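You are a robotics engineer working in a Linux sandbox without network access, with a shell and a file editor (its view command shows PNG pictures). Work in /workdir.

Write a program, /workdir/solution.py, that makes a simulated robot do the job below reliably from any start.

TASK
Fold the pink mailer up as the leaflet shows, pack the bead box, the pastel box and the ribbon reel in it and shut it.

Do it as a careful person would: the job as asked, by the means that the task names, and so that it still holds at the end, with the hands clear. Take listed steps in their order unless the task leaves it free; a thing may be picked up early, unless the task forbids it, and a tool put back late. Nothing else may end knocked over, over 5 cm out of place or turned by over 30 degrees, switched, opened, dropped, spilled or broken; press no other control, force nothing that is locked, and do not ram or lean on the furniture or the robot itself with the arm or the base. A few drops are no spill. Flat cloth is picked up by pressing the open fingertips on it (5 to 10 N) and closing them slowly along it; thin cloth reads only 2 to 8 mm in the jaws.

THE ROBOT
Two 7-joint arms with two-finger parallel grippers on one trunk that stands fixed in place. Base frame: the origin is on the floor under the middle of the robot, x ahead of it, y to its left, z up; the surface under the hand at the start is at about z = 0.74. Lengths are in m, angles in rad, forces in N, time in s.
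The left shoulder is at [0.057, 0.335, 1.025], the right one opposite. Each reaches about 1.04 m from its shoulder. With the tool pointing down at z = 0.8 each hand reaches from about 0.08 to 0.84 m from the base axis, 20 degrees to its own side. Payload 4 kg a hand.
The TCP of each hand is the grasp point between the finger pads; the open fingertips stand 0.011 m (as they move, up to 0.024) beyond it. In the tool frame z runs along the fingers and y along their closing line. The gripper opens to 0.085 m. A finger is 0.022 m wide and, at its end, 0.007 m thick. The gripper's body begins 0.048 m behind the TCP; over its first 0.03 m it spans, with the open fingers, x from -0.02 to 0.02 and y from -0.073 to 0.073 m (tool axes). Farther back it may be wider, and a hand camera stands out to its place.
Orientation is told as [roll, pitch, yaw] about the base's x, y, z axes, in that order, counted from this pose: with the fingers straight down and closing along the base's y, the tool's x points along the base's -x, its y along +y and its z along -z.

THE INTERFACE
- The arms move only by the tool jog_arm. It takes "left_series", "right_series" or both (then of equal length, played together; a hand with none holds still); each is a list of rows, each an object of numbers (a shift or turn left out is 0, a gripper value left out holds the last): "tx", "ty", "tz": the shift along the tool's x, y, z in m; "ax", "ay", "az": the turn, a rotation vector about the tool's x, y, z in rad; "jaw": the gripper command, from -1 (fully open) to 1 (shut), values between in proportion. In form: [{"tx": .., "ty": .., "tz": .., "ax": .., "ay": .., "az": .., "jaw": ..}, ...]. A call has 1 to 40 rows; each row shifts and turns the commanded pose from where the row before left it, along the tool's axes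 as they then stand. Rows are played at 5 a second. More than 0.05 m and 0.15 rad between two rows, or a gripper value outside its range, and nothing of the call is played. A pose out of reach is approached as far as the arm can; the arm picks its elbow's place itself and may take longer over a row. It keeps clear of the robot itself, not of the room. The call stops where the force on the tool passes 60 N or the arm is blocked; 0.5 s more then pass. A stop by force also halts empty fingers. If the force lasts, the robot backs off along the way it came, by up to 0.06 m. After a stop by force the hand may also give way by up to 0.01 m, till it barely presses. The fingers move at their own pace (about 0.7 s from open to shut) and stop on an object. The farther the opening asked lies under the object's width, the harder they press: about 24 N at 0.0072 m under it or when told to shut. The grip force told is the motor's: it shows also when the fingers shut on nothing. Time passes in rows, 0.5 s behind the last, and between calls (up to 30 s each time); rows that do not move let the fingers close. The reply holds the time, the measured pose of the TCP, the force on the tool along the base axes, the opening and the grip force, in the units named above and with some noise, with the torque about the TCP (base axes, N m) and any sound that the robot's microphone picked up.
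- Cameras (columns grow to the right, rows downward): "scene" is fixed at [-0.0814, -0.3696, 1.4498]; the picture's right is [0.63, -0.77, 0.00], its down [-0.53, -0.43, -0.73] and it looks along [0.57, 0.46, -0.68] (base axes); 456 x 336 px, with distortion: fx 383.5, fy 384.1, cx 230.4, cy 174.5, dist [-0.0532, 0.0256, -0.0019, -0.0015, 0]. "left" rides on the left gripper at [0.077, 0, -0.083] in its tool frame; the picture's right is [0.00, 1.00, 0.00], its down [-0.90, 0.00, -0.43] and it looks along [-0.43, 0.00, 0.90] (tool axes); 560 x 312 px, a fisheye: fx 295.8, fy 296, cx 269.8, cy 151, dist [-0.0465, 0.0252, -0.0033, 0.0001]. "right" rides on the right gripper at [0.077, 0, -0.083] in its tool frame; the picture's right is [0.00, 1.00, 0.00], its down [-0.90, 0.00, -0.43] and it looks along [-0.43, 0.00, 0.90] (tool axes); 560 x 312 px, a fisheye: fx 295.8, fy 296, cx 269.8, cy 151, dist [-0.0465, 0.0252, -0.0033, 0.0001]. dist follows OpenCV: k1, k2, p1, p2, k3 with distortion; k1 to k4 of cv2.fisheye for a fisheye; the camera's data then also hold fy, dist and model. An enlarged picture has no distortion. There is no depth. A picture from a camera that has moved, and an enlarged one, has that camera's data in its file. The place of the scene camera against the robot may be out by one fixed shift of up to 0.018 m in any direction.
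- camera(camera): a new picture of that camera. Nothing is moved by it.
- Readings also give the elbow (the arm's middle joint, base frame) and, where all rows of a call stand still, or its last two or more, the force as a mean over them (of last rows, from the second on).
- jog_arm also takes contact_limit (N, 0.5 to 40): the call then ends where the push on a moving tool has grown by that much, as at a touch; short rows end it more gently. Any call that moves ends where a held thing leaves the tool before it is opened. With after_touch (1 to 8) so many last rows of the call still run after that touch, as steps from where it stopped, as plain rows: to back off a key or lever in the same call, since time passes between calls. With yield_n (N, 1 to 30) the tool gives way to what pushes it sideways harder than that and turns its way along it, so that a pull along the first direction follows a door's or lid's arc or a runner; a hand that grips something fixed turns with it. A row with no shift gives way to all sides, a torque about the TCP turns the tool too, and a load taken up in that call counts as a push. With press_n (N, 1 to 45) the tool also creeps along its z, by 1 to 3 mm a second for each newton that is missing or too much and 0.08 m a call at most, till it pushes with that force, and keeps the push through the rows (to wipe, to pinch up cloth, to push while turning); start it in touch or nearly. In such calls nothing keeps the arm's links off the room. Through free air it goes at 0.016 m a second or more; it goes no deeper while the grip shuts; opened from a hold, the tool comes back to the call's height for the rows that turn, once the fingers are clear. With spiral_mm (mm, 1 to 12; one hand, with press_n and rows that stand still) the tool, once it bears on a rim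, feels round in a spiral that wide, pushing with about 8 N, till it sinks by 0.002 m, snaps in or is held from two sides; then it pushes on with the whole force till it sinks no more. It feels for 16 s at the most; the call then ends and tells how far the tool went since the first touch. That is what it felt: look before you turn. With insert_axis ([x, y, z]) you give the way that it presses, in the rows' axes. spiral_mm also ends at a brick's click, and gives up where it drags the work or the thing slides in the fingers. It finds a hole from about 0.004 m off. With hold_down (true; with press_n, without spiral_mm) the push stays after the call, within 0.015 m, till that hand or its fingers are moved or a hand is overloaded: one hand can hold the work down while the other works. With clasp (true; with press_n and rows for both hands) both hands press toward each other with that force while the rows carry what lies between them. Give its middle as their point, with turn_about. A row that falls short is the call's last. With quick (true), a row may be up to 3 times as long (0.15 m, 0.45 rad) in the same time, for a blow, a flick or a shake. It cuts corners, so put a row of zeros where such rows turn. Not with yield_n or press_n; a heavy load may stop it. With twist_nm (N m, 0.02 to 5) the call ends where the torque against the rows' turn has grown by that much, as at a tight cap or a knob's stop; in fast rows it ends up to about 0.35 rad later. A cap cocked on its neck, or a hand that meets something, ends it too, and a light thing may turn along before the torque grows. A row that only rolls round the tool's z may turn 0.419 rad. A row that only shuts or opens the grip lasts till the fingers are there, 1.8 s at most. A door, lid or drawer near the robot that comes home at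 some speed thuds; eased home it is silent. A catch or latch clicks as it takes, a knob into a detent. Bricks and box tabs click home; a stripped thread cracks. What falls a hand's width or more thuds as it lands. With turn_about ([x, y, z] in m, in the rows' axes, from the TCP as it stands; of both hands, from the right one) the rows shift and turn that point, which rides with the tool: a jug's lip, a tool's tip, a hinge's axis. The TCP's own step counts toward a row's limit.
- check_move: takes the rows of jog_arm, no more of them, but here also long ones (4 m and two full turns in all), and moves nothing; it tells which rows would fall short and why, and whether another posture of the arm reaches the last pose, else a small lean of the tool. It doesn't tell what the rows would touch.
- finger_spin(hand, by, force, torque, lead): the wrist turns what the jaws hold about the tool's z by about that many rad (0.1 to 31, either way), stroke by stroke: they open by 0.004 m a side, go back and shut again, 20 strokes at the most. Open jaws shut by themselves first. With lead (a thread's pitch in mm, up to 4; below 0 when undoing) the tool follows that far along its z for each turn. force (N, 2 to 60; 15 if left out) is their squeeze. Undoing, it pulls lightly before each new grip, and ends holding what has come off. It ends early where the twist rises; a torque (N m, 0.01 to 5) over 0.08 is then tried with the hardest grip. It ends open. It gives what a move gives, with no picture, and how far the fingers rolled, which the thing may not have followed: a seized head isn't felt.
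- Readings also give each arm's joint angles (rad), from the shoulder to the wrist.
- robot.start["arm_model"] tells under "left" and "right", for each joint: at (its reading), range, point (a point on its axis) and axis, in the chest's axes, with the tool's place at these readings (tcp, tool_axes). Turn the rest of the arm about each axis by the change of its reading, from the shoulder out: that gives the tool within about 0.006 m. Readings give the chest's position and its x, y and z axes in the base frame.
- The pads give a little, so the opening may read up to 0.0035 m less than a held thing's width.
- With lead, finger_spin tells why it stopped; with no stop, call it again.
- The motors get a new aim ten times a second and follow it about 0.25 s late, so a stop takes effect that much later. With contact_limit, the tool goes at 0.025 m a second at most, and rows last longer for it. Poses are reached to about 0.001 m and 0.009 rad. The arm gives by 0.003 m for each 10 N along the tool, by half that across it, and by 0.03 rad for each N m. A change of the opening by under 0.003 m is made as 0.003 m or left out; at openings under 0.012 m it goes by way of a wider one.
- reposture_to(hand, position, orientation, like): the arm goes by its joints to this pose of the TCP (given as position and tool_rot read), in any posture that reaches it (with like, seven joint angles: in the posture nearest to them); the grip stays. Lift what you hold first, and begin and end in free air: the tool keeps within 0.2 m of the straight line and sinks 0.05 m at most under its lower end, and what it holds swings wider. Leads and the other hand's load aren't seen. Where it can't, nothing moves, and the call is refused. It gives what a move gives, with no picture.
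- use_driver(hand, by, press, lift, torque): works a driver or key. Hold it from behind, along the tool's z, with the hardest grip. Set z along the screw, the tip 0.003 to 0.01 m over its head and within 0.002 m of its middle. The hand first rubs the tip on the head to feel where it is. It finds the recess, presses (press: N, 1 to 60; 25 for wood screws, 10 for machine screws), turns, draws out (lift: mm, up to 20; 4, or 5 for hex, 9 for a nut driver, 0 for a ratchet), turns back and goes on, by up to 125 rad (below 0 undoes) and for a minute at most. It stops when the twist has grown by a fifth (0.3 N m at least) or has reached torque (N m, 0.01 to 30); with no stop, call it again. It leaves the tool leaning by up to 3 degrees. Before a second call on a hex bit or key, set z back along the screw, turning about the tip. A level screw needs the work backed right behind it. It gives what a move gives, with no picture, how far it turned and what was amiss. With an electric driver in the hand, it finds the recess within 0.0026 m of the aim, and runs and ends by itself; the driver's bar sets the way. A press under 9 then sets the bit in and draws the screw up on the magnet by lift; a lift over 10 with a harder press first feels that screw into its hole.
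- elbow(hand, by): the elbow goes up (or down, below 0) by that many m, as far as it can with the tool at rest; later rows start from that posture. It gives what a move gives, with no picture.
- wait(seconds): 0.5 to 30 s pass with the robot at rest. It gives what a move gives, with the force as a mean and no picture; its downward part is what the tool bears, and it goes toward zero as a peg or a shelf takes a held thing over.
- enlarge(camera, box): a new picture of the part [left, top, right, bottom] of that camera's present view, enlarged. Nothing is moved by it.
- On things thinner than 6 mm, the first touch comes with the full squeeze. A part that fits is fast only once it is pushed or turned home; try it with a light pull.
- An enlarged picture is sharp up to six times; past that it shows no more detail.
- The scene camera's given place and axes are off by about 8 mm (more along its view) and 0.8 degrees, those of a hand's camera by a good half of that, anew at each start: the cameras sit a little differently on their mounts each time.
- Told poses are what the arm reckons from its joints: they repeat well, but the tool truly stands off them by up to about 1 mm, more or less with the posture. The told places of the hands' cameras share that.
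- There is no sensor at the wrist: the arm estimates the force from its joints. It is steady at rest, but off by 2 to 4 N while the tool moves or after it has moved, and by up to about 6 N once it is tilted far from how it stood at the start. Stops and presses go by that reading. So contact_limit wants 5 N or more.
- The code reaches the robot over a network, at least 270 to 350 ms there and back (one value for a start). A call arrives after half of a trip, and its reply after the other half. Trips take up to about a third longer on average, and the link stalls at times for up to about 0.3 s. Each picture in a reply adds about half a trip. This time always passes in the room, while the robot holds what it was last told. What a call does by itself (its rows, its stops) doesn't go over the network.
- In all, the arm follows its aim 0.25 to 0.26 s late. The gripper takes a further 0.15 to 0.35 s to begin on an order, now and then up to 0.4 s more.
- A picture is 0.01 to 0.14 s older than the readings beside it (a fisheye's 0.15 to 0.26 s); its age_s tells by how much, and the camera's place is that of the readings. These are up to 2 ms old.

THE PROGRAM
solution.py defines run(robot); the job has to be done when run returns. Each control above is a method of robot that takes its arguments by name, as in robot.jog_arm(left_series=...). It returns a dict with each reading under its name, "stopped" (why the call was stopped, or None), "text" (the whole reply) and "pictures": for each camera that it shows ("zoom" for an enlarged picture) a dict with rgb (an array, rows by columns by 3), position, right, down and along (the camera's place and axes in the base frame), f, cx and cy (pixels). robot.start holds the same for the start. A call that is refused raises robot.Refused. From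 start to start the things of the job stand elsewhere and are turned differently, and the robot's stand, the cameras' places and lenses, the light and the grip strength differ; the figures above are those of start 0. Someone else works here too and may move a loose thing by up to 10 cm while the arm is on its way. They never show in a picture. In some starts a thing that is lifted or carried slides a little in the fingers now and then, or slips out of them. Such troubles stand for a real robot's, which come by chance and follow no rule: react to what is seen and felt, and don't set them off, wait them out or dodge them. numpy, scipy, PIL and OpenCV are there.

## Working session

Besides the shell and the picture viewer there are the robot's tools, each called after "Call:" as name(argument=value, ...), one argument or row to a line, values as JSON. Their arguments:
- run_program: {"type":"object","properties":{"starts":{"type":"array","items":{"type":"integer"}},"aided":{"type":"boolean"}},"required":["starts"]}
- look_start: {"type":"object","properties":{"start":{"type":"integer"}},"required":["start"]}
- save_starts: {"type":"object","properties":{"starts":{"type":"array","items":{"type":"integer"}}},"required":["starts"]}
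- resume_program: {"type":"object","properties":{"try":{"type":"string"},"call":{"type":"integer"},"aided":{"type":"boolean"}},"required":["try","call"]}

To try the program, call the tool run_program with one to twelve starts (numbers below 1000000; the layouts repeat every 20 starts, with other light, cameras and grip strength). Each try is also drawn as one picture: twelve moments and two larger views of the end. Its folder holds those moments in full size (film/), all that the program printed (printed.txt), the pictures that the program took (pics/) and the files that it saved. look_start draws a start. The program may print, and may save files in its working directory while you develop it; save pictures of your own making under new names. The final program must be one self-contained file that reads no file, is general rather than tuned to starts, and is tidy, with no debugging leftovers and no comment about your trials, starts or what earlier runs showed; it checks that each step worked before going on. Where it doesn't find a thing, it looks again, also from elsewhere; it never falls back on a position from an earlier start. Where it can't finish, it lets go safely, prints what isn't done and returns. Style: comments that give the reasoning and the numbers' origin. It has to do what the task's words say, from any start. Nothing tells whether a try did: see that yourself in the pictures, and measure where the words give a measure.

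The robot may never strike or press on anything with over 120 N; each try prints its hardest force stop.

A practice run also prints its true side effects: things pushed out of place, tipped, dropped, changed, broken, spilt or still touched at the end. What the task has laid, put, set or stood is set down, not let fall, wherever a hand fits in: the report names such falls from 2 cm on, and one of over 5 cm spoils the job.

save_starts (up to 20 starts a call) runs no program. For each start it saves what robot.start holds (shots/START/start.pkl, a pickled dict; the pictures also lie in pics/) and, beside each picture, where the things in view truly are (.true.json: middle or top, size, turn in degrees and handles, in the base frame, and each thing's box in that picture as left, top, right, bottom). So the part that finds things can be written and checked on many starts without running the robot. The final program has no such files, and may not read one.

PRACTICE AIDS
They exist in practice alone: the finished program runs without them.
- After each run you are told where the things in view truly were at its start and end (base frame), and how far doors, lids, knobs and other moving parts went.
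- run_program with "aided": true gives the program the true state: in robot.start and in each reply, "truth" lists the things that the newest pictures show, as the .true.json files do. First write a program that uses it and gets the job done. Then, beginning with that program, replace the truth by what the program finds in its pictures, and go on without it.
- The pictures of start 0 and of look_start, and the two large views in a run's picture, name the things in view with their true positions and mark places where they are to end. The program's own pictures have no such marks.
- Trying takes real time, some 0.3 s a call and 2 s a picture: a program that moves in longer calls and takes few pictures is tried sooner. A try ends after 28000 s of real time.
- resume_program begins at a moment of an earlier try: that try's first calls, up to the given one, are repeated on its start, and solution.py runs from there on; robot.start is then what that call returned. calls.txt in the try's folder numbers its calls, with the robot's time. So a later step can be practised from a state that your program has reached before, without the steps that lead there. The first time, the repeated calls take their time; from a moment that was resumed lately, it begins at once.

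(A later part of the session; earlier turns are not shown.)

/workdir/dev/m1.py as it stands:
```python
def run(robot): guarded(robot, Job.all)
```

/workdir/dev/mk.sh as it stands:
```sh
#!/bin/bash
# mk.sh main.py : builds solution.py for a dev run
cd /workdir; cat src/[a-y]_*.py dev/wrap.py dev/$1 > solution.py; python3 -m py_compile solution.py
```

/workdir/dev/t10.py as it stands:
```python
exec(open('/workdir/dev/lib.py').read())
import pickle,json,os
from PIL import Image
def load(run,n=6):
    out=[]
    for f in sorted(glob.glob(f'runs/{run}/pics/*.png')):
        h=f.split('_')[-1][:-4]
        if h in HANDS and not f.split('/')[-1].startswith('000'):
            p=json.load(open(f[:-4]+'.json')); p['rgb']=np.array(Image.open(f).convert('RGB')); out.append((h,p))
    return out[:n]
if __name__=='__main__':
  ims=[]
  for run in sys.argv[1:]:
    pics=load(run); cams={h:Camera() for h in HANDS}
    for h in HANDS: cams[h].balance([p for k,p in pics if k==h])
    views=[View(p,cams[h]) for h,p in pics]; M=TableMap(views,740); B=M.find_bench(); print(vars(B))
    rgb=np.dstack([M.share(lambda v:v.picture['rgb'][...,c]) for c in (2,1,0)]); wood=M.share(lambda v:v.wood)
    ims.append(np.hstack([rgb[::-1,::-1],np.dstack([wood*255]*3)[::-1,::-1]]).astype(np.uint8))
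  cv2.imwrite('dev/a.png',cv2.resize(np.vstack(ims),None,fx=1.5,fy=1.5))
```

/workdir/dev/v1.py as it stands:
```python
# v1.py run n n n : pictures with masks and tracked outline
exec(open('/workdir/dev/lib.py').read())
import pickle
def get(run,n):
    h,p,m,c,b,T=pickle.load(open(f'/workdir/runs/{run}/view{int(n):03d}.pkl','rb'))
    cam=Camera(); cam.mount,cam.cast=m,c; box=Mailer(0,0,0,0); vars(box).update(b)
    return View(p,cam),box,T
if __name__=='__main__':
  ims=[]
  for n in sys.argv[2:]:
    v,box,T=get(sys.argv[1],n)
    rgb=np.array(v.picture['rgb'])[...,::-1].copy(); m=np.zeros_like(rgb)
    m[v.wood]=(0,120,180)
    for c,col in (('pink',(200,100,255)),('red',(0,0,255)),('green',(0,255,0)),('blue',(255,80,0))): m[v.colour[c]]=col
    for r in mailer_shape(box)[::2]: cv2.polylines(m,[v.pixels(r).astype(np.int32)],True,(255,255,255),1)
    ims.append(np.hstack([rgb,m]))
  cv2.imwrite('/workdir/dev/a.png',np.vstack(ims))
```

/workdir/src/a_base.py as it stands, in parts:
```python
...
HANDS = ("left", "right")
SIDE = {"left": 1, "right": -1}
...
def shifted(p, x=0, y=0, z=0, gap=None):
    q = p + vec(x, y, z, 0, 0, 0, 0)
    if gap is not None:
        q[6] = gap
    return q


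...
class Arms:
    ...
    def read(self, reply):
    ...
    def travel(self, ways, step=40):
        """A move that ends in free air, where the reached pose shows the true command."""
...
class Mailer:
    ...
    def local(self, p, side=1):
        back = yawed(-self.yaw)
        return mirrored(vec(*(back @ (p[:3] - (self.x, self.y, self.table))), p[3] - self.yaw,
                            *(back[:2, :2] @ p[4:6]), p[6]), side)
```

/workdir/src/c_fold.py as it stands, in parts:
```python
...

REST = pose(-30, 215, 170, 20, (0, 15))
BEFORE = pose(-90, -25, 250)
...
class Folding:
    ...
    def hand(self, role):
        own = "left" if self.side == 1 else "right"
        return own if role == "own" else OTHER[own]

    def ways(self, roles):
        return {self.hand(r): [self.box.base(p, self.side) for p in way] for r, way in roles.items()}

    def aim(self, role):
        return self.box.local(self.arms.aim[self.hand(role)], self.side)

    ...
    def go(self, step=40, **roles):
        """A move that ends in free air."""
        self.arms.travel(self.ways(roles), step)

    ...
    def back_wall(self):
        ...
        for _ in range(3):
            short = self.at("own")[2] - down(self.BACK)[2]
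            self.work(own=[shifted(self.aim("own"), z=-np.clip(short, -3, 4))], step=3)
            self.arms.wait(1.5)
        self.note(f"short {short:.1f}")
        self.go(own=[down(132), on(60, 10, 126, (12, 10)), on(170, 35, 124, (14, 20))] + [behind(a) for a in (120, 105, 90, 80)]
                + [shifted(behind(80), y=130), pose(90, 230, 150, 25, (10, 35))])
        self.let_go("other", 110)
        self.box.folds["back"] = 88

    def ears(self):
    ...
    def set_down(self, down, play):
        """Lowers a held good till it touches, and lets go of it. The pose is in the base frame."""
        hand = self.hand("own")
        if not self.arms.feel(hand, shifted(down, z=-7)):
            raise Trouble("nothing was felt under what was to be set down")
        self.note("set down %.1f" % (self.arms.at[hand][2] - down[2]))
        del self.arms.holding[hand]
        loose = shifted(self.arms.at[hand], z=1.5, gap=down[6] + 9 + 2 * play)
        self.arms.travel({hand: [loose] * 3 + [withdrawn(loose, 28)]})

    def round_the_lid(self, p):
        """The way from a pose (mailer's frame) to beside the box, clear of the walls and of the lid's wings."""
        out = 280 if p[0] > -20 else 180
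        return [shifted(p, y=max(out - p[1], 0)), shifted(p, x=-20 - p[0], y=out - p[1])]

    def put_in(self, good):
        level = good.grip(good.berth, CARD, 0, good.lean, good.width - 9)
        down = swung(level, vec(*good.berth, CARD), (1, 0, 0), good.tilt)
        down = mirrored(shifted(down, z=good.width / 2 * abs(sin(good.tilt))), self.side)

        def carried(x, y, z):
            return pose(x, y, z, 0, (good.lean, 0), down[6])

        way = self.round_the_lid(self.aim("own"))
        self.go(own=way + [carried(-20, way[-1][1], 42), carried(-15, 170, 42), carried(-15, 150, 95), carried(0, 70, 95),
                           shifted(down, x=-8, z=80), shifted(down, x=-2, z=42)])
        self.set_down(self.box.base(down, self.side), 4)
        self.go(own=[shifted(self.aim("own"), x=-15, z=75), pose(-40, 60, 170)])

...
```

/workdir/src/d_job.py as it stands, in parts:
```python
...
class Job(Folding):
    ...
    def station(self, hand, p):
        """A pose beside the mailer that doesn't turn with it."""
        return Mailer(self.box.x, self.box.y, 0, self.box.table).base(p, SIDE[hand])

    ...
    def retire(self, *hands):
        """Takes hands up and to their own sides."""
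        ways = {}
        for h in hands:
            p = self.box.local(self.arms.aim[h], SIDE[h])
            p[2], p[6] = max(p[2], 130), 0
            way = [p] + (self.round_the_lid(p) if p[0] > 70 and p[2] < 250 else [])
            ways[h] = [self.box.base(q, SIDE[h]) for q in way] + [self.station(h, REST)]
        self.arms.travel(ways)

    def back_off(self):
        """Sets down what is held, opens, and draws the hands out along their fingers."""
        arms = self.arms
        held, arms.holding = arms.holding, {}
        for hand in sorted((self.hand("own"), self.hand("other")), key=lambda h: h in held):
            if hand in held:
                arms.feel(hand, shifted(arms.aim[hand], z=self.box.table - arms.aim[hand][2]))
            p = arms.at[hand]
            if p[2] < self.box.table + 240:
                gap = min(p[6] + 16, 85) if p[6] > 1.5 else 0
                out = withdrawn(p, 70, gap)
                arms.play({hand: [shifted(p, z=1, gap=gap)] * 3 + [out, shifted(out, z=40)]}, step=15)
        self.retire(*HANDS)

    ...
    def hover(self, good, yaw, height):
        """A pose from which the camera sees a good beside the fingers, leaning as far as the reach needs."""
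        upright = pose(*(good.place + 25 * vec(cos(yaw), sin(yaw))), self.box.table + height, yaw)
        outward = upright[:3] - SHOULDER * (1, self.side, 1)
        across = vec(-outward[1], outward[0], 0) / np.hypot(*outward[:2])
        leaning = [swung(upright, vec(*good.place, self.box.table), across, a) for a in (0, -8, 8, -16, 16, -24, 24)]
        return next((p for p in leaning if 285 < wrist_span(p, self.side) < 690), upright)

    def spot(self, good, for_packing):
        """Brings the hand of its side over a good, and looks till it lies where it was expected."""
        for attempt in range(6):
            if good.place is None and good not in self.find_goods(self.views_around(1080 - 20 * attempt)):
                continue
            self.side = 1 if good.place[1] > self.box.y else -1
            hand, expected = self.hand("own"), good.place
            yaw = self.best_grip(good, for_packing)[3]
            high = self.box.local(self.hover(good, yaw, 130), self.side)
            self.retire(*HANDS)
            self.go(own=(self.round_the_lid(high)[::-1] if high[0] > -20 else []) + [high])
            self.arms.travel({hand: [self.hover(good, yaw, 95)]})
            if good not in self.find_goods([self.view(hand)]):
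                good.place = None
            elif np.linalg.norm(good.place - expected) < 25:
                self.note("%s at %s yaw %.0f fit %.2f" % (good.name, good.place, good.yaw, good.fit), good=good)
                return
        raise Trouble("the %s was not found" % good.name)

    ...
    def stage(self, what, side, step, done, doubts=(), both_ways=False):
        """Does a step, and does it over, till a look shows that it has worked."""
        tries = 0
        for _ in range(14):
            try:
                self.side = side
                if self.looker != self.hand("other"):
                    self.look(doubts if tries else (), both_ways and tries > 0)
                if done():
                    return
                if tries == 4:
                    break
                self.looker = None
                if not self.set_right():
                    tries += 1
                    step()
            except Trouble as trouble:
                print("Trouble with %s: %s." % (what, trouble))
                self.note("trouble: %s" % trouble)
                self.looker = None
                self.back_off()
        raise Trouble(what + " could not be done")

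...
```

```bash
cd /workdir; python3 - <<'E'
s=open('src/c_fold.py').read()
old=s[s.index('    def round_the_lid(self, p):'):s.index('    def put_in(')]
new='''    def round_the_lid(self, hand, p):
        """The way from a pose (base frame) to beside the box, clear of its walls and of the lid's wings."""
        ahead, side = p[0] - self.box.x, SIDE[hand]
        out = (280 if ahead > -20 else 180) - (p[1] - self.box.y) * side
        return [shifted(p, y=max(out, 0) * side), shifted(p, x=-20 - ahead, y=out * side)]

'''
s=s.replace(old,new)
s=s.replace('''        way = self.round_the_lid(self.aim("own"))
        self.go(own=way + [carried(-20, way[-1][1], 42), carried(-15, 170, 42), carried(-15, 150, 95), carried(0, 70, 95),
                           shifted(down, x=-8, z=80), shifted(down, x=-2, z=42)])
''','''        hand = self.hand("own")
        way = [self.box.local(p, self.side) for p in self.round_the_lid(hand, self.arms.aim[hand])]
        self.go(own=way + [carried(*way[-1][:2], 42), carried(-15, 170, 42), carried(-15, 150, 95), carried(0, 70, 95),
                           shifted(down, x=-8, z=80), shifted(down, x=-2, z=42)])
''')
s=s.replace('''        self.box.folds["back"] = 88
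''','''        self.box.folds.update({"back": 88, "left back ear": -16, "right back ear": -16})
''')
open('src/c_fold.py','w').write(s)
s=open('src/d_job.py').read()
old=s[s.index('        ways = {}\n        for h in hands:'):s.index('    def back_off(self):')]
new='''        ways = {}
        for h in hands:
            p = self.arms.aim[h].copy()
            p[2], p[6] = max(p[2], self.box.table + 130), 0
            behind = p[0] > self.box.x + 70 and p[2] < self.box.table + 250
            ways[h] = [p] + (self.round_the_lid(h, p) if behind else []) + [self.station(h, REST)]
        self.arms.travel(ways)

'''
s=s.replace(old,new)
s=s.replace('''            high = self.box.local(self.hover(good, yaw, 130), self.side)
            self.retire(*HANDS)
            self.go(own=(self.round_the_lid(high)[::-1] if high[0] > -20 else []) + [high])
            self.arms.travel({hand: [self.hover(good, yaw, 95)]})
''','''            high = self.hover(good, yaw, 130)
            way = self.round_the_lid(hand, high)[::-1] if high[0] > self.box.x - 20 else []
            self.retire(*HANDS)
            self.arms.travel({hand: way + [high, self.hover(good, yaw, 95)]})
''')
s=s.replace("for _ in range(14):","for _ in range(16):").replace("if tries == 4:","if tries == 5:").replace("except Trouble as trouble:","except (Trouble, self.arms.robot.Refused) as trouble:")
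open('src/d_job.py','w').write(s)
E
dev/mk.sh m1.py; (for L in 9 4 13; do python3 dev/fake.py $L; done > /tmp/f1.txt 2>&1) & for L in 12 7 14; do python3 dev/fake.py $L; done; wait; cat /tmp/f1.txt
```

```text
12 plan [470. -20.] [470. -20.] []
time 565 calls 206
7 plan [500.   0.] [500.   0.] ['bead box']
time 580 calls 217
14 plan [411.   0.] [450.   0.] ['pastel box']
  call 8 look [ 405. -157.   14.] misfit 0.000: j7 3.04 l[375.  58. 910.  20.   0.  15.   0.] r[ 375. -372.  910.  -20.    0.  -15.    0.]
time 610 calls 223
9 plan [363.   0.] [450.   0.] ['ribbon reel']
time 656 calls 242
4 plan [463.   0.] [463.   0.] []
time 561 calls 205
13 plan [445.   0.] [450.   0.] ['bead box', 'ribbon reel']
time 606 calls 229
```

```bash
cd /workdir; sed -i 's/^REST = pose(-30, 215, 170, 20, (0, 15))/REST = pose(-30, 215, 170, 45, (0, 10))/' src/c_fold.py; dev/mk.sh m1.py; python3 dev/fake.py 14 & python3 dev/fake.py 0; wait
```

```text
14 plan [411.   0.] [450.   0.] ['pastel box']
time 608 calls 222
0 plan [365.   0.] [450.   0.] ['bead box', 'ribbon reel']
time 625 calls 234
```

Call:
run_program(
  starts=[0,18,3,12,7,4,14,10],
  aided=true,
)

```text
start 0: the program ran to its end; ended at 941 s after 381 calls; force stops 0; side effects: none; picture: runs/036_start0/film.png
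truly, at the start (base frame, m): pink mailer middle [0.395, 0.078, 0.741], turned -73.0 degrees; bead box middle [0.291, -0.147, 0.749], turned -56.0 degrees; pink mailer inside top [0.399, 0.08, 0.743], turned -73.0 degrees; pastel box middle [0.413, 0.37, 0.748], turned -97.0 degrees; ribbon reel middle [0.409, -0.231, 0.749], turned 136.0 degrees; pink mailer right inner wall middle [0.453, -0.107, 0.741], turned to 0.0 degrees (shut 90.0, open 0.0); pink mailer right wall top middle [0.442, -0.074, 0.741], turned to 0.0 degrees (shut 90.0, open 0.0); pink mailer right outer wall middle [0.432, -0.041, 0.741], turned to -0.0 degrees (shut 90.0, open 0.0); pink mailer right back ear middle [0.514, -0.006, 0.741], turned to 0.0 degrees (shut 90.0, open 0.0); pink mailer right front ear middle [0.344, -0.059, 0.741], turned to -0.0 degrees (shut 90.0, open 0.0); pink mailer left back ear middle [0.445, 0.216, 0.741], turned to 0.0 degrees (shut 90.0, open 0.0); pink mailer right lid wing middle [0.598, 0.031, 0.741], turned to 0.0 degrees (shut 90.0, open 0.0); pink mailer left lid wing middle [0.535, 0.232, 0.741], turned to 0.0 degrees (shut 90.0, open 0.0); pink mailer left wall top middle [0.347, 0.231, 0.741], turned to 0.0 degrees (shut 90.0, open 0.0); pink mailer left inner wall middle [0.337, 0.264, 0.741], turned to 0.0 degrees (shut 90.0, open 0.0); pink mailer left outer wall middle [0.358, 0.198, 0.741], turned to -0.0 degrees (shut 90.0, open 0.0)
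truly, at the end (base frame, m): pink mailer right wall top middle [0.437, -0.082, 0.805], turned to 85.1 degrees (shut 90.0, open 0.0); pink mailer left wall top middle [0.463, 0.097, 0.804], turned to 93.8 degrees (shut 90.0, open 0.0); pink mailer right outer wall middle [0.437, -0.085, 0.773], turned to 89.6 degrees (shut 90.0, open 0.0); pink mailer left front ear middle [0.431, 0.101, 0.772], turned to 89.5 degrees (shut 90.0, open 0.0); pink mailer right lid wing middle [0.439, -0.074, 0.78], turned to 89.0 degrees (shut 90.0, open 0.0); pink mailer right inner wall middle [0.438, -0.078, 0.774], turned to 94.2 degrees (shut 90.0, open 0.0); pink mailer left outer wall middle [0.464, 0.1, 0.773], turned to 89.6 degrees (shut 90.0, open 0.0); pink mailer left lid wing middle [0.463, 0.089, 0.78], turned to 89.0 degrees (shut 90.0, open 0.0); pink mailer left inner wall middle [0.463, 0.093, 0.773], turned to 85.5 degrees (shut 90.0, open 0.0); pink mailer lid middle [0.451, 0.007, 0.803], turned to 90.6 degrees (shut 90.0, open 0.0); pink mailer tuck flap middle [0.395, 0.015, 0.774], turned to 89.0 degrees (shut 90.0, open 0.0); pink mailer front wall middle [0.392, 0.016, 0.773], turned to 89.8 degrees (shut 90.0, open 0.0); pink mailer back wall middle [0.508, -0.001, 0.773], turned to 90.6 degrees (shut 90.0, open 0.0); owl wing middle [0.488, -0.515, 0.745], turned -76.0 degrees; owl beak middle [0.596, -0.531, 0.745], turned -55.0 degrees; mailer leaflet middle [0.787, 0.02, 0.873], turned -90.0 degrees
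truly, parts that move: pink mailer right inner wall turns from 90 (shut) to 0 (open) degrees: 0 at the start, 0 to 109.7 on the way, 94.2 at the end; pink mailer right wall top turns from 90 (shut) to 0 (open) degrees: 0 at the start, 0 to 98.9 on the way, 85.1 at the end; pink mailer right outer wall turns from 90 (shut) to 0 (open) degrees: -0 at the start, -0.1 to 90.4 on the way, 89.6 at the end; pink mailer right back ear turns from 90 (shut) to 0 (open) degrees: 0 at the start, -39.5 to 158.6 on the way, 89.5 at the end; pink mailer right front ear turns from 90 (shut) to 0 (open) degrees: -0 at the start, -7.5 to 165.1 on the way, 89.5 at the end; pink mailer left back ear turns from 90 (shut) to 0 (open) degrees: 0 at the start, -39.5 to 157.1 on the way, 89.5 at the end; pink mailer right lid wing turns from 90 (shut) to 0 (open) degrees: 0 at the start, 0 to 151.8 on the way, 89 at the end; pink mailer left lid wing turns from 90 (shut) to 0 (open) degrees: 0 at the start, 0 to 153.4 on the way, 89 at the end
Trouble with the front wall: the bead box is not square between the fingers.
Trouble with the bead box: the right hand has lost its hold.

start 18: the program ran to its end; ended at 1131 s after 452 calls; force stops 0; side effects: none; picture: runs/036_start18/film.png
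truly, at the start (base frame, m): pink mailer middle [0.485, 0.052, 0.741], turned -63.0 degrees; bead box middle [0.585, -0.259, 0.749], turned 125.0 degrees; pink mailer inside top [0.489, 0.054, 0.743], turned -63.0 degrees; pastel box middle [0.711, 0.324, 0.748], turned -129.0 degrees; ribbon reel middle [0.721, -0.139, 0.749], turned -65.0 degrees; pink mailer left back ear middle [0.511, 0.197, 0.741], turned to 0.0 degrees (shut 90.0, open 0.0); pink mailer left outer wall middle [0.428, 0.163, 0.741], turned to -0.0 degrees (shut 90.0, open 0.0); pink mailer left wall top middle [0.412, 0.194, 0.741], turned to 0.0 degrees (shut 90.0, open 0.0); pink mailer left lid wing middle [0.597, 0.229, 0.741], turned to 0.0 degrees (shut 90.0, open 0.0); pink mailer left inner wall middle [0.396, 0.225, 0.741], turned to 0.0 degrees (shut 90.0, open 0.0); pink mailer back wall middle [0.566, 0.094, 0.741], turned to -0.0 degrees (shut 90.0, open 0.0); pink mailer right inner wall middle [0.574, -0.12, 0.741], turned to 0.0 degrees (shut 90.0, open 0.0); pink mailer lid middle [0.645, 0.135, 0.741], turned to -0.0 degrees (shut 90.0, open 0.0); pink mailer right front ear middle [0.459, -0.092, 0.741], turned to -0.0 degrees (shut 90.0, open 0.0); pink mailer right wall top middle [0.559, -0.09, 0.741], turned to 0.0 degrees (shut 90.0, open 0.0); pink mailer left front ear middle [0.353, 0.115, 0.741], turned to -0.0 degrees (shut 90.0, open 0.0)
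truly, at the end (base frame, m): pink mailer right wall top middle [0.44, -0.109, 0.805], turned to 85.7 degrees (shut 90.0, open 0.0); pink mailer left wall top middle [0.449, 0.071, 0.804], turned to 93.1 degrees (shut 90.0, open 0.0); pink mailer right outer wall middle [0.44, -0.112, 0.773], turned to 89.6 degrees (shut 90.0, open 0.0); pink mailer left front ear middle [0.417, 0.073, 0.772], turned to 89.5 degrees (shut 90.0, open 0.0); pink mailer left outer wall middle [0.45, 0.075, 0.773], turned to 89.6 degrees (shut 90.0, open 0.0); pink mailer right lid wing middle [0.442, -0.101, 0.779], turned to 89.1 degrees (shut 90.0, open 0.0); pink mailer left lid wing middle [0.45, 0.063, 0.779], turned to 89.0 degrees (shut 90.0, open 0.0); pink mailer right inner wall middle [0.44, -0.105, 0.774], turned to 93.6 degrees (shut 90.0, open 0.0); pink mailer left inner wall middle [0.449, 0.067, 0.773], turned to 86.2 degrees (shut 90.0, open 0.0); pink mailer lid middle [0.446, -0.019, 0.802], turned to 91.4 degrees (shut 90.0, open 0.0); pink mailer front wall middle [0.386, -0.016, 0.773], turned to 89.6 degrees (shut 90.0, open 0.0); pink mailer tuck flap middle [0.389, -0.016, 0.772], turned to 88.2 degrees (shut 90.0, open 0.0); pink mailer back wall middle [0.503, -0.022, 0.773], turned to 90.8 degrees (shut 90.0, open 0.0); owl wing middle [0.588, -0.465, 0.745], turned -76.0 degrees; owl belly middle [0.548, -0.565, 0.745], turned -114.0 degrees; owl beak middle [0.696, -0.481, 0.745], turned -55.0 degrees
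truly, parts that move: pink mailer left back ear turns from 90 (shut) to 0 (open) degrees: 0 at the start, -32.2 to 155.9 on the way, 89.5 at the end; pink mailer left outer wall turns from 90 (shut) to 0 (open) degrees: -0 at the start, -0 to 90.4 on the way, 89.6 at the end; pink mailer left wall top turns from 90 (shut) to 0 (open) degrees: 0 at the start, 0 to 99.7 on the way, 93.1 at the end; pink mailer left lid wing turns from 90 (shut) to 0 (open) degrees: 0 at the start, 0 to 153.3 on the way, 89 at the end; pink mailer left inner wall turns from 90 (shut) to 0 (open) degrees: 0 at the start, 0 to 109.5 on the way, 86.2 at the end; pink mailer back wall turns from 90 (shut) to 0 (open) degrees: -0 at the start, -0 to 149.3 on the way, 90.8 at the end; pink mailer right inner wall turns from 90 (shut) to 0 (open) degrees: 0 at the start, 0 to 109.5 on the way, 93.6 at the end; pink mailer lid turns from 90 (shut) to 0 (open) degrees: -0 at the start, -3.3 to 91.4 on the way, 91.4 at the end
Trouble with the pastel box: the pastel box was not found.
Trouble with the pastel box: the pastel box was not found.

start 3: the program ran to its end; ended at 1282 s after 567 calls; force stops 0; side effects: none; picture: runs/036_start3/film.png
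truly, at the start (base frame, m): pink mailer middle [0.367, -0.047, 0.741], turned -91.0 degrees; bead box middle [0.429, -0.339, 0.749], turned -127.0 degrees; pink mailer inside top [0.371, -0.047, 0.743], turned -91.0 degrees; pastel box middle [0.508, 0.242, 0.748], turned 124.0 degrees; ribbon reel middle [0.54, -0.253, 0.749], turned -97.0 degrees; pink mailer left lid wing middle [0.549, 0.055, 0.741], turned to 0.0 degrees (shut 90.0, open 0.0); pink mailer left back ear middle [0.458, 0.067, 0.741], turned to 0.0 degrees (shut 90.0, open 0.0); pink mailer left inner wall middle [0.371, 0.147, 0.741], turned to 0.0 degrees (shut 90.0, open 0.0); pink mailer left wall top middle [0.37, 0.113, 0.741], turned to 0.0 degrees (shut 90.0, open 0.0); pink mailer left outer wall middle [0.369, 0.078, 0.741], turned to -0.0 degrees (shut 90.0, open 0.0); pink mailer right inner wall middle [0.363, -0.241, 0.741], turned to 0.0 degrees (shut 90.0, open 0.0); pink mailer lid middle [0.546, -0.05, 0.741], turned to -0.0 degrees (shut 90.0, open 0.0); pink mailer right wall top middle [0.364, -0.207, 0.741], turned to 0.0 degrees (shut 90.0, open 0.0); pink mailer back wall middle [0.458, -0.049, 0.741], turned to -0.0 degrees (shut 90.0, open 0.0); pink mailer right back ear middle [0.454, -0.165, 0.741], turned to 0.0 degrees (shut 90.0, open 0.0); pink mailer right outer wall middle [0.365, -0.172, 0.741], turned to -0.0 degrees (shut 90.0, open 0.0)
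truly, at the end (base frame, m): pink mailer right wall top middle [0.435, -0.115, 0.805], turned to 86.2 degrees (shut 90.0, open 0.0); pink mailer left wall top middle [0.446, 0.065, 0.804], turned to 93.7 degrees (shut 90.0, open 0.0); pink mailer right outer wall middle [0.434, -0.118, 0.773], turned to 89.6 degrees (shut 90.0, open 0.0); pink mailer left front ear middle [0.413, 0.067, 0.772], turned to 89.5 degrees (shut 90.0, open 0.0); pink mailer right lid wing middle [0.436, -0.107, 0.779], turned to 89.1 degrees (shut 90.0, open 0.0); pink mailer left outer wall middle [0.446, 0.069, 0.773], turned to 89.6 degrees (shut 90.0, open 0.0); pink mailer right inner wall middle [0.435, -0.111, 0.774], turned to 93.1 degrees (shut 90.0, open 0.0); pink mailer left lid wing middle [0.446, 0.058, 0.779], turned to 89.0 degrees (shut 90.0, open 0.0); pink mailer left inner wall middle [0.446, 0.062, 0.773], turned to 85.7 degrees (shut 90.0, open 0.0); pink mailer lid middle [0.441, -0.025, 0.802], turned to 90.9 degrees (shut 90.0, open 0.0); pink mailer front wall middle [0.381, -0.021, 0.773], turned to 89.2 degrees (shut 90.0, open 0.0); pink mailer tuck flap middle [0.384, -0.021, 0.772], turned to 88.7 degrees (shut 90.0, open 0.0); pink mailer back wall middle [0.499, -0.028, 0.773], turned to 91.1 degrees (shut 90.0, open 0.0); owl wing middle [0.488, -0.565, 0.745], turned -76.0 degrees; mailer leaflet middle [0.777, -0.053, 0.873], turned -92.0 degrees; owl beak middle [0.596, -0.581, 0.745], turned -55.0 degrees
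truly, parts that move: pink mailer left lid wing turns from 90 (shut) to 0 (open) degrees: 0 at the start, 0 to 152.7 on the way, 89 at the end; pink mailer left back ear turns from 90 (shut) to 0 (open) degrees: 0 at the start, -40.2 to 158.2 on the way, 89.5 at the end; pink mailer left inner wall turns from 90 (shut) to 0 (open) degrees: 0 at the start, 0 to 109.4 on the way, 85.7 at the end; pink mailer left wall top turns from 90 (shut) to 0 (open) degrees: 0 at the start, 0 to 99.7 on the way, 93.7 at the end; pink mailer left outer wall turns from 90 (shut) to 0 (open) degrees: -0 at the start, -0 to 90.4 on the way, 89.6 at the end; pink mailer right inner wall turns from 90 (shut) to 0 (open) degrees: 0 at the start, 0 to 109.7 on the way, 93.1 at the end; pink mailer lid turns from 90 (shut) to 0 (open) degrees: -0 at the start, -3.1 to 90.9 on the way, 90.9 at the end; pink mailer right wall top turns from 90 (shut) to 0 (open) degrees: 0 at the start, 0 to 98.8 on the way, 86.2 at the end
Trouble with the bead box: the bead box was not found.
Trouble with the bead box: the bead box was not found.
Trouble with the bead box: the bead box was not found.
Trouble with the bead box: the bead box was not found.

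start 12: the program ran to its end; ended at 713 s after 279 calls; force stops 0; side effects: none; picture: runs/036_start12/film.png
truly, at the start (base frame, m): pink mailer middle [0.457, -0.172, 0.741], turned -80.0 degrees; bead box middle [0.599, -0.382, 0.749], turned 111.0 degrees; pink mailer inside top [0.461, -0.171, 0.743], turned -80.0 degrees; pastel box middle [0.595, 0.198, 0.748], turned -72.0 degrees; ribbon reel middle [0.381, -0.402, 0.749], turned 52.0 degrees; pink mailer left inner wall middle [0.424, 0.02, 0.741], turned to 0.0 degrees (shut 90.0, open 0.0); pink mailer left wall top middle [0.43, -0.014, 0.741], turned to 0.0 degrees (shut 90.0, open 0.0); pink mailer left outer wall middle [0.436, -0.048, 0.741], turned to -0.0 degrees (shut 90.0, open 0.0); pink mailer left front ear middle [0.349, -0.072, 0.741], turned to -0.0 degrees (shut 90.0, open 0.0); pink mailer left back ear middle [0.525, -0.042, 0.741], turned to 0.0 degrees (shut 90.0, open 0.0); pink mailer right inner wall middle [0.49, -0.363, 0.741], turned to 0.0 degrees (shut 90.0, open 0.0); pink mailer front wall middle [0.368, -0.187, 0.741], turned to 0.0 degrees (shut 90.0, open 0.0); pink mailer right wall top middle [0.484, -0.329, 0.741], turned to 0.0 degrees (shut 90.0, open 0.0); pink mailer right outer wall middle [0.478, -0.295, 0.741], turned to -0.0 degrees (shut 90.0, open 0.0); pink mailer right back ear middle [0.565, -0.271, 0.741], turned to 0.0 degrees (shut 90.0, open 0.0); pink mailer back wall middle [0.546, -0.156, 0.741], turned to -0.0 degrees (shut 90.0, open 0.0)
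truly, at the end (base frame, m): pink mailer right wall top middle [0.461, -0.106, 0.805], turned to 84.4 degrees (shut 90.0, open 0.0); pink mailer left wall top middle [0.466, 0.075, 0.804], turned to 92.8 degrees (shut 90.0, open 0.0); pink mailer right outer wall middle [0.461, -0.109, 0.773], turned to 89.6 degrees (shut 90.0, open 0.0); pink mailer left outer wall middle [0.466, 0.078, 0.773], turned to 89.6 degrees (shut 90.0, open 0.0); pink mailer left front ear middle [0.433, 0.075, 0.772], turned to 89.5 degrees (shut 90.0, open 0.0); pink mailer right lid wing middle [0.462, -0.098, 0.779], turned to 89.0 degrees (shut 90.0, open 0.0); pink mailer left lid wing middle [0.466, 0.067, 0.779], turned to 89.0 degrees (shut 90.0, open 0.0); pink mailer right inner wall middle [0.462, -0.102, 0.774], turned to 94.9 degrees (shut 90.0, open 0.0); pink mailer left inner wall middle [0.466, 0.071, 0.773], turned to 86.5 degrees (shut 90.0, open 0.0); pink mailer lid middle [0.464, -0.016, 0.803], turned to 90.7 degrees (shut 90.0, open 0.0); pink mailer tuck flap middle [0.407, -0.014, 0.773], turned to 89.0 degrees (shut 90.0, open 0.0); pink mailer front wall middle [0.404, -0.014, 0.773], turned to 89.2 degrees (shut 90.0, open 0.0); pink mailer back wall middle [0.522, -0.017, 0.773], turned to 91.2 degrees (shut 90.0, open 0.0); teal t-shirt middle [0.534, 0.561, 0.763], its own corners (two of the hem, then the upper outer ends) [[0.453, 0.519, 0.742], [0.536, 0.481, 0.755], [0.61, 0.491, 0.751], [0.473, 0.65, 0.741]], the middle of its top edge [0.645, 0.558, 0.754], 24% lying open
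truly, parts that move: pink mailer left inner wall turns from 90 (shut) to 0 (open) degrees: 0 at the start, 0 to 109.9 on the way, 86.5 at the end; pink mailer left wall top turns from 90 (shut) to 0 (open) degrees: 0 at the start, 0 to 99.4 on the way, 92.8 at the end; pink mailer left outer wall turns from 90 (shut) to 0 (open) degrees: -0 at the start, -0 to 90.4 on the way, 89.6 at the end; pink mailer left front ear turns from 90 (shut) to 0 (open) degrees: -0 at the start, -8.5 to 163.5 on the way, 89.5 at the end; pink mailer left back ear turns from 90 (shut) to 0 (open) degrees: 0 at the start, -36.9 to 158.4 on the way, 89.5 at the end; pink mailer right inner wall turns from 90 (shut) to 0 (open) degrees: 0 at the start, 0 to 109.5 on the way, 94.9 at the end; pink mailer front wall turns from 90 (shut) to 0 (open) degrees: 0 at the start, 0 to 138.9 on the way, 89.2 at the end; pink mailer right wall top turns from 90 (shut) to 0 (open) degrees: 0 at the start, 0 to 99 on the way, 84.4 at the end

start 7: the program ran to its end; ended at 1297 s after 601 calls; force stops 0; side effects: none; picture: runs/036_start7/film.png
truly, at the start (base frame, m): pink mailer middle [0.489, 0.045, 0.741], turned -100.0 degrees; bead box middle [0.467, -0.297, 0.749], turned 166.0 degrees; pink mailer inside top [0.493, 0.044, 0.743], turned -100.0 degrees; pastel box middle [0.671, 0.197, 0.748], turned -154.0 degrees; ribbon reel middle [0.592, -0.24, 0.749], turned 47.0 degrees; pink mailer left outer wall middle [0.51, 0.168, 0.741], turned to -0.0 degrees (shut 90.0, open 0.0); pink mailer right inner wall middle [0.456, -0.147, 0.741], turned to 0.0 degrees (shut 90.0, open 0.0); pink mailer left wall top middle [0.516, 0.202, 0.741], turned to 0.0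 degrees (shut 90.0, open 0.0); pink mailer left back ear middle [0.596, 0.144, 0.741], turned to 0.0 degrees (shut 90.0, open 0.0); pink mailer right wall top middle [0.462, -0.113, 0.741], turned to 0.0 degrees (shut 90.0, open 0.0); pink mailer left inner wall middle [0.522, 0.236, 0.741], turned to 0.0 degrees (shut 90.0, open 0.0); pink mailer left front ear middle [0.421, 0.174, 0.741], turned to -0.0 degrees (shut 90.0, open 0.0); pink mailer right outer wall middle [0.468, -0.078, 0.741], turned to -0.0 degrees (shut 90.0, open 0.0); pink mailer right back ear middle [0.557, -0.085, 0.741], turned to 0.0 degrees (shut 90.0, open 0.0); pink mailer back wall middle [0.578, 0.03, 0.741], turned to -0.0 degrees (shut 90.0, open 0.0); pink mailer front wall middle [0.4, 0.06, 0.741], turned to 0.0 degrees (shut 90.0, open 0.0)
truly, at the end (base frame, m): pink mailer middle [0.523, 0.024, 0.741], turned -90.0 degrees; bead box middle [0.548, 0.066, 0.752], turned -1.0 degrees; pink mailer inside top [0.527, 0.023, 0.743], turned -90.0 degrees; pastel box middle [0.498, 0.013, 0.751], turned 89.0 degrees; ribbon reel middle [0.552, -0.006, 0.752], turned 78.0 degrees; pink mailer tuck flap middle [0.584, 0.023, 0.947], turned to 0.9 degrees (shut 90.0, open 0.0); pink mailer right lid wing middle [0.582, -0.082, 0.863], turned to 1.3 degrees (shut 90.0, open 0.0); pink mailer right wall top middle [0.522, -0.067, 0.805], turned to 80.1 degrees (shut 90.0, open 0.0); pink mailer right outer wall middle [0.522, -0.07, 0.773], turned to 89.6 degrees (shut 90.0, open 0.0); pink mailer right inner wall middle [0.522, -0.063, 0.775], turned to 99.2 degrees (shut 90.0, open 0.0); pink mailer lid middle [0.583, 0.023, 0.862], turned to 0.2 degrees (shut 90.0, open 0.0);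 pink mailer left lid wing middle [0.584, 0.128, 0.863], turned to 0.3 degrees (shut 90.0, open 0.0); pink mailer front wall middle [0.463, 0.024, 0.773], turned to 89.2 degrees (shut 90.0, open 0.0); pink mailer back wall middle [0.582, 0.023, 0.773], turned to 89.2 degrees (shut 90.0, open 0.0); pink mailer left wall top middle [0.523, 0.114, 0.805], turned to 84.7 degrees (shut 90.0, open 0.0); pink mailer left inner wall middle [0.523, 0.11, 0.774], turned to 94.6 degrees (shut 90.0, open 0.0)
truly, parts that move: pink mailer left outer wall turns from 90 (shut) to 0 (open) degrees: -0 at the start, -0 to 90.4 on the way, 89.6 at the end; pink mailer right inner wall turns from 90 (shut) to 0 (open) degrees: 0 at the start, 0 to 111.2 on the way, 99.2 at the end; pink mailer left wall top turns from 90 (shut) to 0 (open) degrees: 0 at the start, 0 to 99.3 on the way, 84.7 at the end; pink mailer left back ear turns from 90 (shut) to 0 (open) degrees: 0 at the start, -29.1 to 157.7 on the way, 89.5 at the end; pink mailer right wall top turns from 90 (shut) to 0 (open) degrees: 0 at the start, 0 to 95.9 on the way, 80.1 at the end; pink mailer left inner wall turns from 90 (shut) to 0 (open) degrees: 0 at the start, 0 to 109.5 on the way, 94.6 at the end; pink mailer left front ear turns from 90 (shut) to 0 (open) degrees: -0 at the start, -6.6 to 163.8 on the way, 89.5 at the end; pink mailer right outer wall turns from 90 (shut) to 0 (open) degrees: -0 at the start, -0.1 to 90.4 on the way, 89.6 at the end
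Trouble with the right ears: the mailer is not as it was left.
Trouble with the bead box: the bead box is not square between the fingers.
Trouble with the pastel box: a pose is out of reach.
Trouble with the pastel box: the pastel box was not found.
Trouble with the pastel box: the pastel box was not found.
Trouble with the pastel box: a pose is out of reach.
TROUBLE the pastel box could not be done ['stage:1427']

start 4: the program ran to its end; ended at 681 s after 269 calls; force stops 0; side effects: none; picture: runs/036_start4/film.png
truly, at the start (base frame, m): pink mailer middle [0.444, -0.015, 0.741], turned -67.0 degrees; bead box middle [0.739, -0.185, 0.749], turned -23.0 degrees; pink mailer inside top [0.448, -0.014, 0.743], turned -67.0 degrees; pastel box middle [0.543, 0.345, 0.748], turned -25.0 degrees; ribbon reel middle [0.62, -0.25, 0.749], turned 66.0 degrees; pink mailer right inner wall middle [0.521, -0.193, 0.741], turned to 0.0 degrees (shut 90.0, open 0.0); pink mailer right wall top middle [0.508, -0.162, 0.741], turned to 0.0 degrees (shut 90.0, open 0.0); pink mailer left back ear middle [0.48, 0.127, 0.741], turned to 0.0 degrees (shut 90.0, open 0.0); pink mailer left lid wing middle [0.568, 0.153, 0.741], turned to 0.0 degrees (shut 90.0, open 0.0); owl wing middle [0.588, -0.465, 0.745], turned -76.0 degrees; pink mailer left inner wall middle [0.367, 0.163, 0.741], turned to 0.0 degrees (shut 90.0, open 0.0); pink mailer left wall top middle [0.381, 0.131, 0.741], turned to 0.0 degrees (shut 90.0, open 0.0); pink mailer right outer wall middle [0.494, -0.13, 0.741], turned to -0.0 degrees (shut 90.0, open 0.0); pink mailer left outer wall middle [0.395, 0.099, 0.741], turned to -0.0 degrees (shut 90.0, open 0.0); pink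 mailer right front ear middle [0.409, -0.157, 0.741], turned to -0.0 degrees (shut 90.0, open 0.0); pink mailer right back ear middle [0.572, -0.087, 0.741], turned to 0.0 degrees (shut 90.0, open 0.0)
truly, at the end (base frame, m): pink mailer right wall top middle [0.446, -0.111, 0.805], turned to 84.9 degrees (shut 90.0, open 0.0); pink mailer left wall top middle [0.457, 0.069, 0.804], turned to 92.8 degrees (shut 90.0, open 0.0); pink mailer right outer wall middle [0.446, -0.115, 0.773], turned to 89.6 degrees (shut 90.0, open 0.0); pink mailer left front ear middle [0.424, 0.071, 0.772], turned to 89.5 degrees (shut 90.0, open 0.0); pink mailer left outer wall middle [0.457, 0.072, 0.773], turned to 89.6 degrees (shut 90.0, open 0.0); pink mailer right lid wing middle [0.447, -0.104, 0.779], turned to 89.1 degrees (shut 90.0, open 0.0); pink mailer right inner wall middle [0.447, -0.108, 0.774], turned to 94.4 degrees (shut 90.0, open 0.0); pink mailer left lid wing middle [0.457, 0.061, 0.779], turned to 89.0 degrees (shut 90.0, open 0.0); pink mailer left inner wall middle [0.457, 0.065, 0.773], turned to 86.5 degrees (shut 90.0, open 0.0); pink mailer lid middle [0.452, -0.021, 0.802], turned to 91.1 degrees (shut 90.0, open 0.0); pink mailer front wall middle [0.392, -0.018, 0.773], turned to 89.2 degrees (shut 90.0, open 0.0); pink mailer tuck flap middle [0.395, -0.018, 0.772], turned to 88.5 degrees (shut 90.0, open 0.0); pink mailer back wall middle [0.51, -0.025, 0.773], turned to 91.2 degrees (shut 90.0, open 0.0); owl wing middle [0.588, -0.465, 0.745], turned -76.0 degrees; owl belly middle [0.548, -0.565, 0.745], turned -114.0 degrees; owl beak middle [0.696, -0.481, 0.745], turned -55.0 degrees
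truly, parts that move: pink mailer right inner wall turns from 90 (shut) to 0 (open) degrees: 0 at the start, 0 to 109.6 on the way, 94.4 at the end; pink mailer right wall top turns from 90 (shut) to 0 (open) degrees: 0 at the start, 0 to 97 on the way, 84.9 at the end; pink mailer left back ear turns from 90 (shut) to 0 (open) degrees: 0 at the start, -34.6 to 157.6 on the way, 89.5 at the end; pink mailer left lid wing turns from 90 (shut) to 0 (open) degrees: 0 at the start, 0 to 153.4 on the way, 89 at the end; pink mailer left inner wall turns from 90 (shut) to 0 (open) degrees: 0 at the start, 0 to 109.5 on the way, 86.5 at the end; pink mailer left wall top turns from 90 (shut) to 0 (open) degrees: 0 at the start, 0 to 99.6 on the way, 92.8 at the end; pink mailer right outer wall turns from 90 (shut) to 0 (open) degrees: -0 at the start, -0.1 to 90.4 on the way, 89.6 at the end; pink mailer left outer wall turns from 90 (shut) to 0 (open) degrees: -0 at the start, -0 to 90.4 on the way, 89.6 at the end

start 14: the program ran to its end; ended at 782 s after 301 calls; force stops 0; side effects: none; picture: runs/036_start14/film.png
truly, at the start (base frame, m): pink mailer middle [0.405, -0.157, 0.741], turned -76.0 degrees; bead box middle [0.663, -0.385, 0.749], turned -127.0 degrees; pink mailer inside top [0.409, -0.156, 0.743], turned -76.0 degrees; pastel box middle [0.498, 0.228, 0.748], turned 158.0 degrees; ribbon reel middle [0.369, -0.419, 0.749], turned -154.0 degrees; pink mailer left back ear middle [0.464, -0.023, 0.741], turned to 0.0 degrees (shut 90.0, open 0.0); pink mailer left inner wall middle [0.358, 0.031, 0.741], turned to 0.0 degrees (shut 90.0, open 0.0); pink mailer left wall top middle [0.367, -0.002, 0.741], turned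 to 0.0 degrees (shut 90.0, open 0.0); pink mailer left lid wing middle [0.555, -0.012, 0.741], turned to 0.0 degrees (shut 90.0, open 0.0); pink mailer left outer wall middle [0.375, -0.036, 0.741], turned to -0.0 degrees (shut 90.0, open 0.0); pink mailer right inner wall middle [0.451, -0.346, 0.741], turned to 0.0 degrees (shut 90.0, open 0.0); owl wing middle [0.538, -0.615, 0.745], turned -76.0 degrees; pink mailer back wall middle [0.493, -0.136, 0.741], turned to -0.0 degrees (shut 90.0, open 0.0); pink mailer right wall top middle [0.443, -0.313, 0.741], turned to 0.0 degrees (shut 90.0, open 0.0); pink mailer left front ear middle [0.29, -0.066, 0.741], turned to -0.0 degrees (shut 90.0, open 0.0); pink mailer lid middle [0.579, -0.115, 0.741], turned to -0.0 degrees (shut 90.0, open 0.0)
truly, at the end (base frame, m): pink mailer right wall top middle [0.438, -0.104, 0.805], turned to 85.0 degrees (shut 90.0, open 0.0); pink mailer left wall top middle [0.456, 0.076, 0.804], turned to 93.8 degrees (shut 90.0, open 0.0); pink mailer right outer wall middle [0.437, -0.107, 0.773], turned to 89.6 degrees (shut 90.0, open 0.0); pink mailer right lid wing middle [0.439, -0.096, 0.779], turned to 89.0 degrees (shut 90.0, open 0.0); pink mailer left front ear middle [0.423, 0.079, 0.772], turned to 89.5 degrees (shut 90.0, open 0.0); pink mailer right inner wall middle [0.438, -0.1, 0.774], turned to 94.3 degrees (shut 90.0, open 0.0); pink mailer left outer wall middle [0.456, 0.079, 0.773], turned to 89.6 degrees (shut 90.0, open 0.0); pink mailer left lid wing middle [0.456, 0.068, 0.779], turned to 89.0 degrees (shut 90.0, open 0.0); pink mailer left inner wall middle [0.455, 0.072, 0.773], turned to 85.5 degrees (shut 90.0, open 0.0); pink mailer lid middle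 [0.448, -0.014, 0.803], turned to 91.2 degrees (shut 90.0, open 0.0); pink mailer tuck flap middle [0.391, -0.008, 0.773], turned to 88.4 degrees (shut 90.0, open 0.0); pink mailer front wall middle [0.388, -0.008, 0.773], turned to 89.7 degrees (shut 90.0, open 0.0); pink mailer back wall middle [0.505, -0.02, 0.773], turned to 90.7 degrees (shut 90.0, open 0.0); teal t-shirt middle [0.484, 0.561, 0.763], its own corners (two of the hem, then the upper outer ends) [[0.403, 0.519, 0.742], [0.486, 0.481, 0.755], [0.56, 0.491, 0.751], [0.423, 0.65, 0.741]], the middle of its top edge [0.595, 0.558, 0.754], 24% lying open; owl wing middle [0.538, -0.615, 0.745], turned -76.0 degrees; mailer leaflet middle [0.829, -0.066, 0.873], turned -92.0 degrees
truly, parts that move: pink mailer left back ear turns from 90 (shut) to 0 (open) degrees: 0 at the start, -32.1 to 156.7 on the way, 89.5 at the end; pink mailer left inner wall turns from 90 (shut) to 0 (open) degrees: 0 at the start, 0 to 110.7 on the way, 85.5 at the end; pink mailer left wall top turns from 90 (shut) to 0 (open) degrees: 0 at the start, 0 to 99.3 on the way, 93.8 at the end; pink mailer left lid wing turns from 90 (shut) to 0 (open) degrees: 0 at the start, 0 to 151.9 on the way, 89 at the end; pink mailer left outer wall turns from 90 (shut) to 0 (open) degrees: -0 at the start, -0 to 90.4 on the way, 89.6 at the end; pink mailer right inner wall turns from 90 (shut) to 0 (open) degrees: 0 at the start, 0 to 109.7 on the way, 94.3 at the end; pink mailer back wall turns from 90 (shut) to 0 (open) degrees: -0 at the start, -0 to 149.3 on the way, 90.7 at the end; pink mailer right wall top turns from 90 (shut) to 0 (open) degrees: 0 at the start, 0 to 98 on the way, 85 at the end

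start 10: the program ran to its end; ended at 747 s after 286 calls; force stops 0; side effects: none; picture: runs/036_start10/film.png
truly, at the start (base frame, m): pink mailer middle [0.412, 0.011, 0.741], turned -141.0 degrees; bead box middle [0.519, -0.351, 0.749], turned -100.0 degrees; pink mailer inside top [0.415, 0.008, 0.743], turned -141.0 degrees; pastel box middle [0.454, 0.259, 0.748], turned 110.0 degrees; ribbon reel middle [0.342, -0.234, 0.749], turned -81.0 degrees; pink mailer left wall top middle [0.536, 0.112, 0.741], turned to 0.0 degrees (shut 90.0, open 0.0); pink mailer left inner wall middle [0.563, 0.134, 0.741], turned to 0.0 degrees (shut 90.0, open 0.0); pink mailer left outer wall middle [0.509, 0.09, 0.741], turned to -0.0 degrees (shut 90.0, open 0.0); pink mailer left front ear middle [0.446, 0.154, 0.741], turned to -0.0 degrees (shut 90.0, open 0.0); pink mailer right lid wing middle [0.444, -0.195, 0.741], turned to 0.0 degrees (shut 90.0, open 0.0); pink mailer left back ear middle [0.559, 0.016, 0.741], turned to 0.0 degrees (shut 90.0, open 0.0); pink mailer tuck flap middle [0.579, -0.194, 0.741], turned to -0.0 degrees (shut 90.0, open 0.0); pink mailer lid middle [0.525, -0.128, 0.741], turned to -0.0 degrees (shut 90.0, open 0.0); mailer leaflet middle [0.755, 0.013, 0.873], turned -85.0 degrees; pink mailer right back ear middle [0.378, -0.131, 0.741], turned to 0.0 degrees (shut 90.0, open 0.0); pink mailer front wall middle [0.355, 0.081, 0.741], turned to 0.0 degrees (shut 90.0, open 0.0)
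truly, at the end (base frame, m): pink mailer right wall top middle [0.444, -0.075, 0.805], turned to 84.8 degrees (shut 90.0, open 0.0); pink mailer left wall top middle [0.449, 0.105, 0.804], turned to 93.9 degrees (shut 90.0, open 0.0); pink mailer right outer wall middle [0.444, -0.079, 0.773], turned to 89.6 degrees (shut 90.0, open 0.0); pink mailer left outer wall middle [0.449, 0.108, 0.773], turned to 89.6 degrees (shut 90.0, open 0.0); pink mailer left front ear middle [0.416, 0.106, 0.772], turned to 89.5 degrees (shut 90.0, open 0.0); pink mailer right lid wing middle [0.445, -0.068, 0.779], turned to 89.1 degrees (shut 90.0, open 0.0); pink mailer left lid wing middle [0.449, 0.097, 0.779], turned to 89.1 degrees (shut 90.0, open 0.0); pink mailer right inner wall middle [0.444, -0.072, 0.774], turned to 94.5 degrees (shut 90.0, open 0.0); pink mailer left inner wall middle [0.449, 0.101, 0.773], turned to 85.4 degrees (shut 90.0, open 0.0); pink mailer lid middle [0.447, 0.015, 0.803], turned to 90.5 degrees (shut 90.0, open 0.0); pink mailer tuck flap middle [0.39, 0.016, 0.773], turned to 89.1 degrees (shut 90.0, open 0.0); pink mailer front wall middle [0.387, 0.016, 0.773], turned to 89.2 degrees (shut 90.0, open 0.0); pink mailer back wall middle [0.505, 0.013, 0.773], turned to 91.1 degrees (shut 90.0, open 0.0); mailer leaflet middle [0.755, 0.013, 0.873], turned -85.0 degrees; owl wing middle [0.488, -0.565, 0.745], turned -76.0 degrees; teal t-shirt middle [0.434, 0.611, 0.763], its own corners (two of the hem, then the upper outer ends) [[0.353, 0.569, 0.742], [0.436, 0.53, 0.755], [0.51, 0.541, 0.751], [0.374, 0.7, 0.741]], the middle of its top edge [0.546, 0.607, 0.754], 24% lying open
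truly, parts that move: pink mailer left wall top turns from 90 (shut) to 0 (open) degrees: 0 at the start, -0.1 to 99.3 on the way, 93.9 at the end; pink mailer left inner wall turns from 90 (shut) to 0 (open) degrees: 0 at the start, 0 to 109.7 on the way, 85.4 at the end; pink mailer left outer wall turns from 90 (shut) to 0 (open) degrees: -0 at the start, -0 to 90.4 on the way, 89.6 at the end; pink mailer left front ear turns from 90 (shut) to 0 (open) degrees: -0 at the start, -7.3 to 164 on the way, 89.5 at the end; pink mailer right lid wing turns from 90 (shut) to 0 (open) degrees: 0 at the start, 0 to 155.7 on the way, 89.1 at the end; pink mailer left back ear turns from 90 (shut) to 0 (open) degrees: 0 at the start, -38.3 to 158.2 on the way, 89.5 at the end; pink mailer tuck flap turns from 90 (shut) to 0 (open) degrees: -0 at the start, -0.1 to 135.4 on the way, 89.1 at the end; pink mailer lid turns from 90 (shut) to 0 (open) degrees: -0 at the start, -3.2 to 90.5 on the way, 90.5 at the end
```

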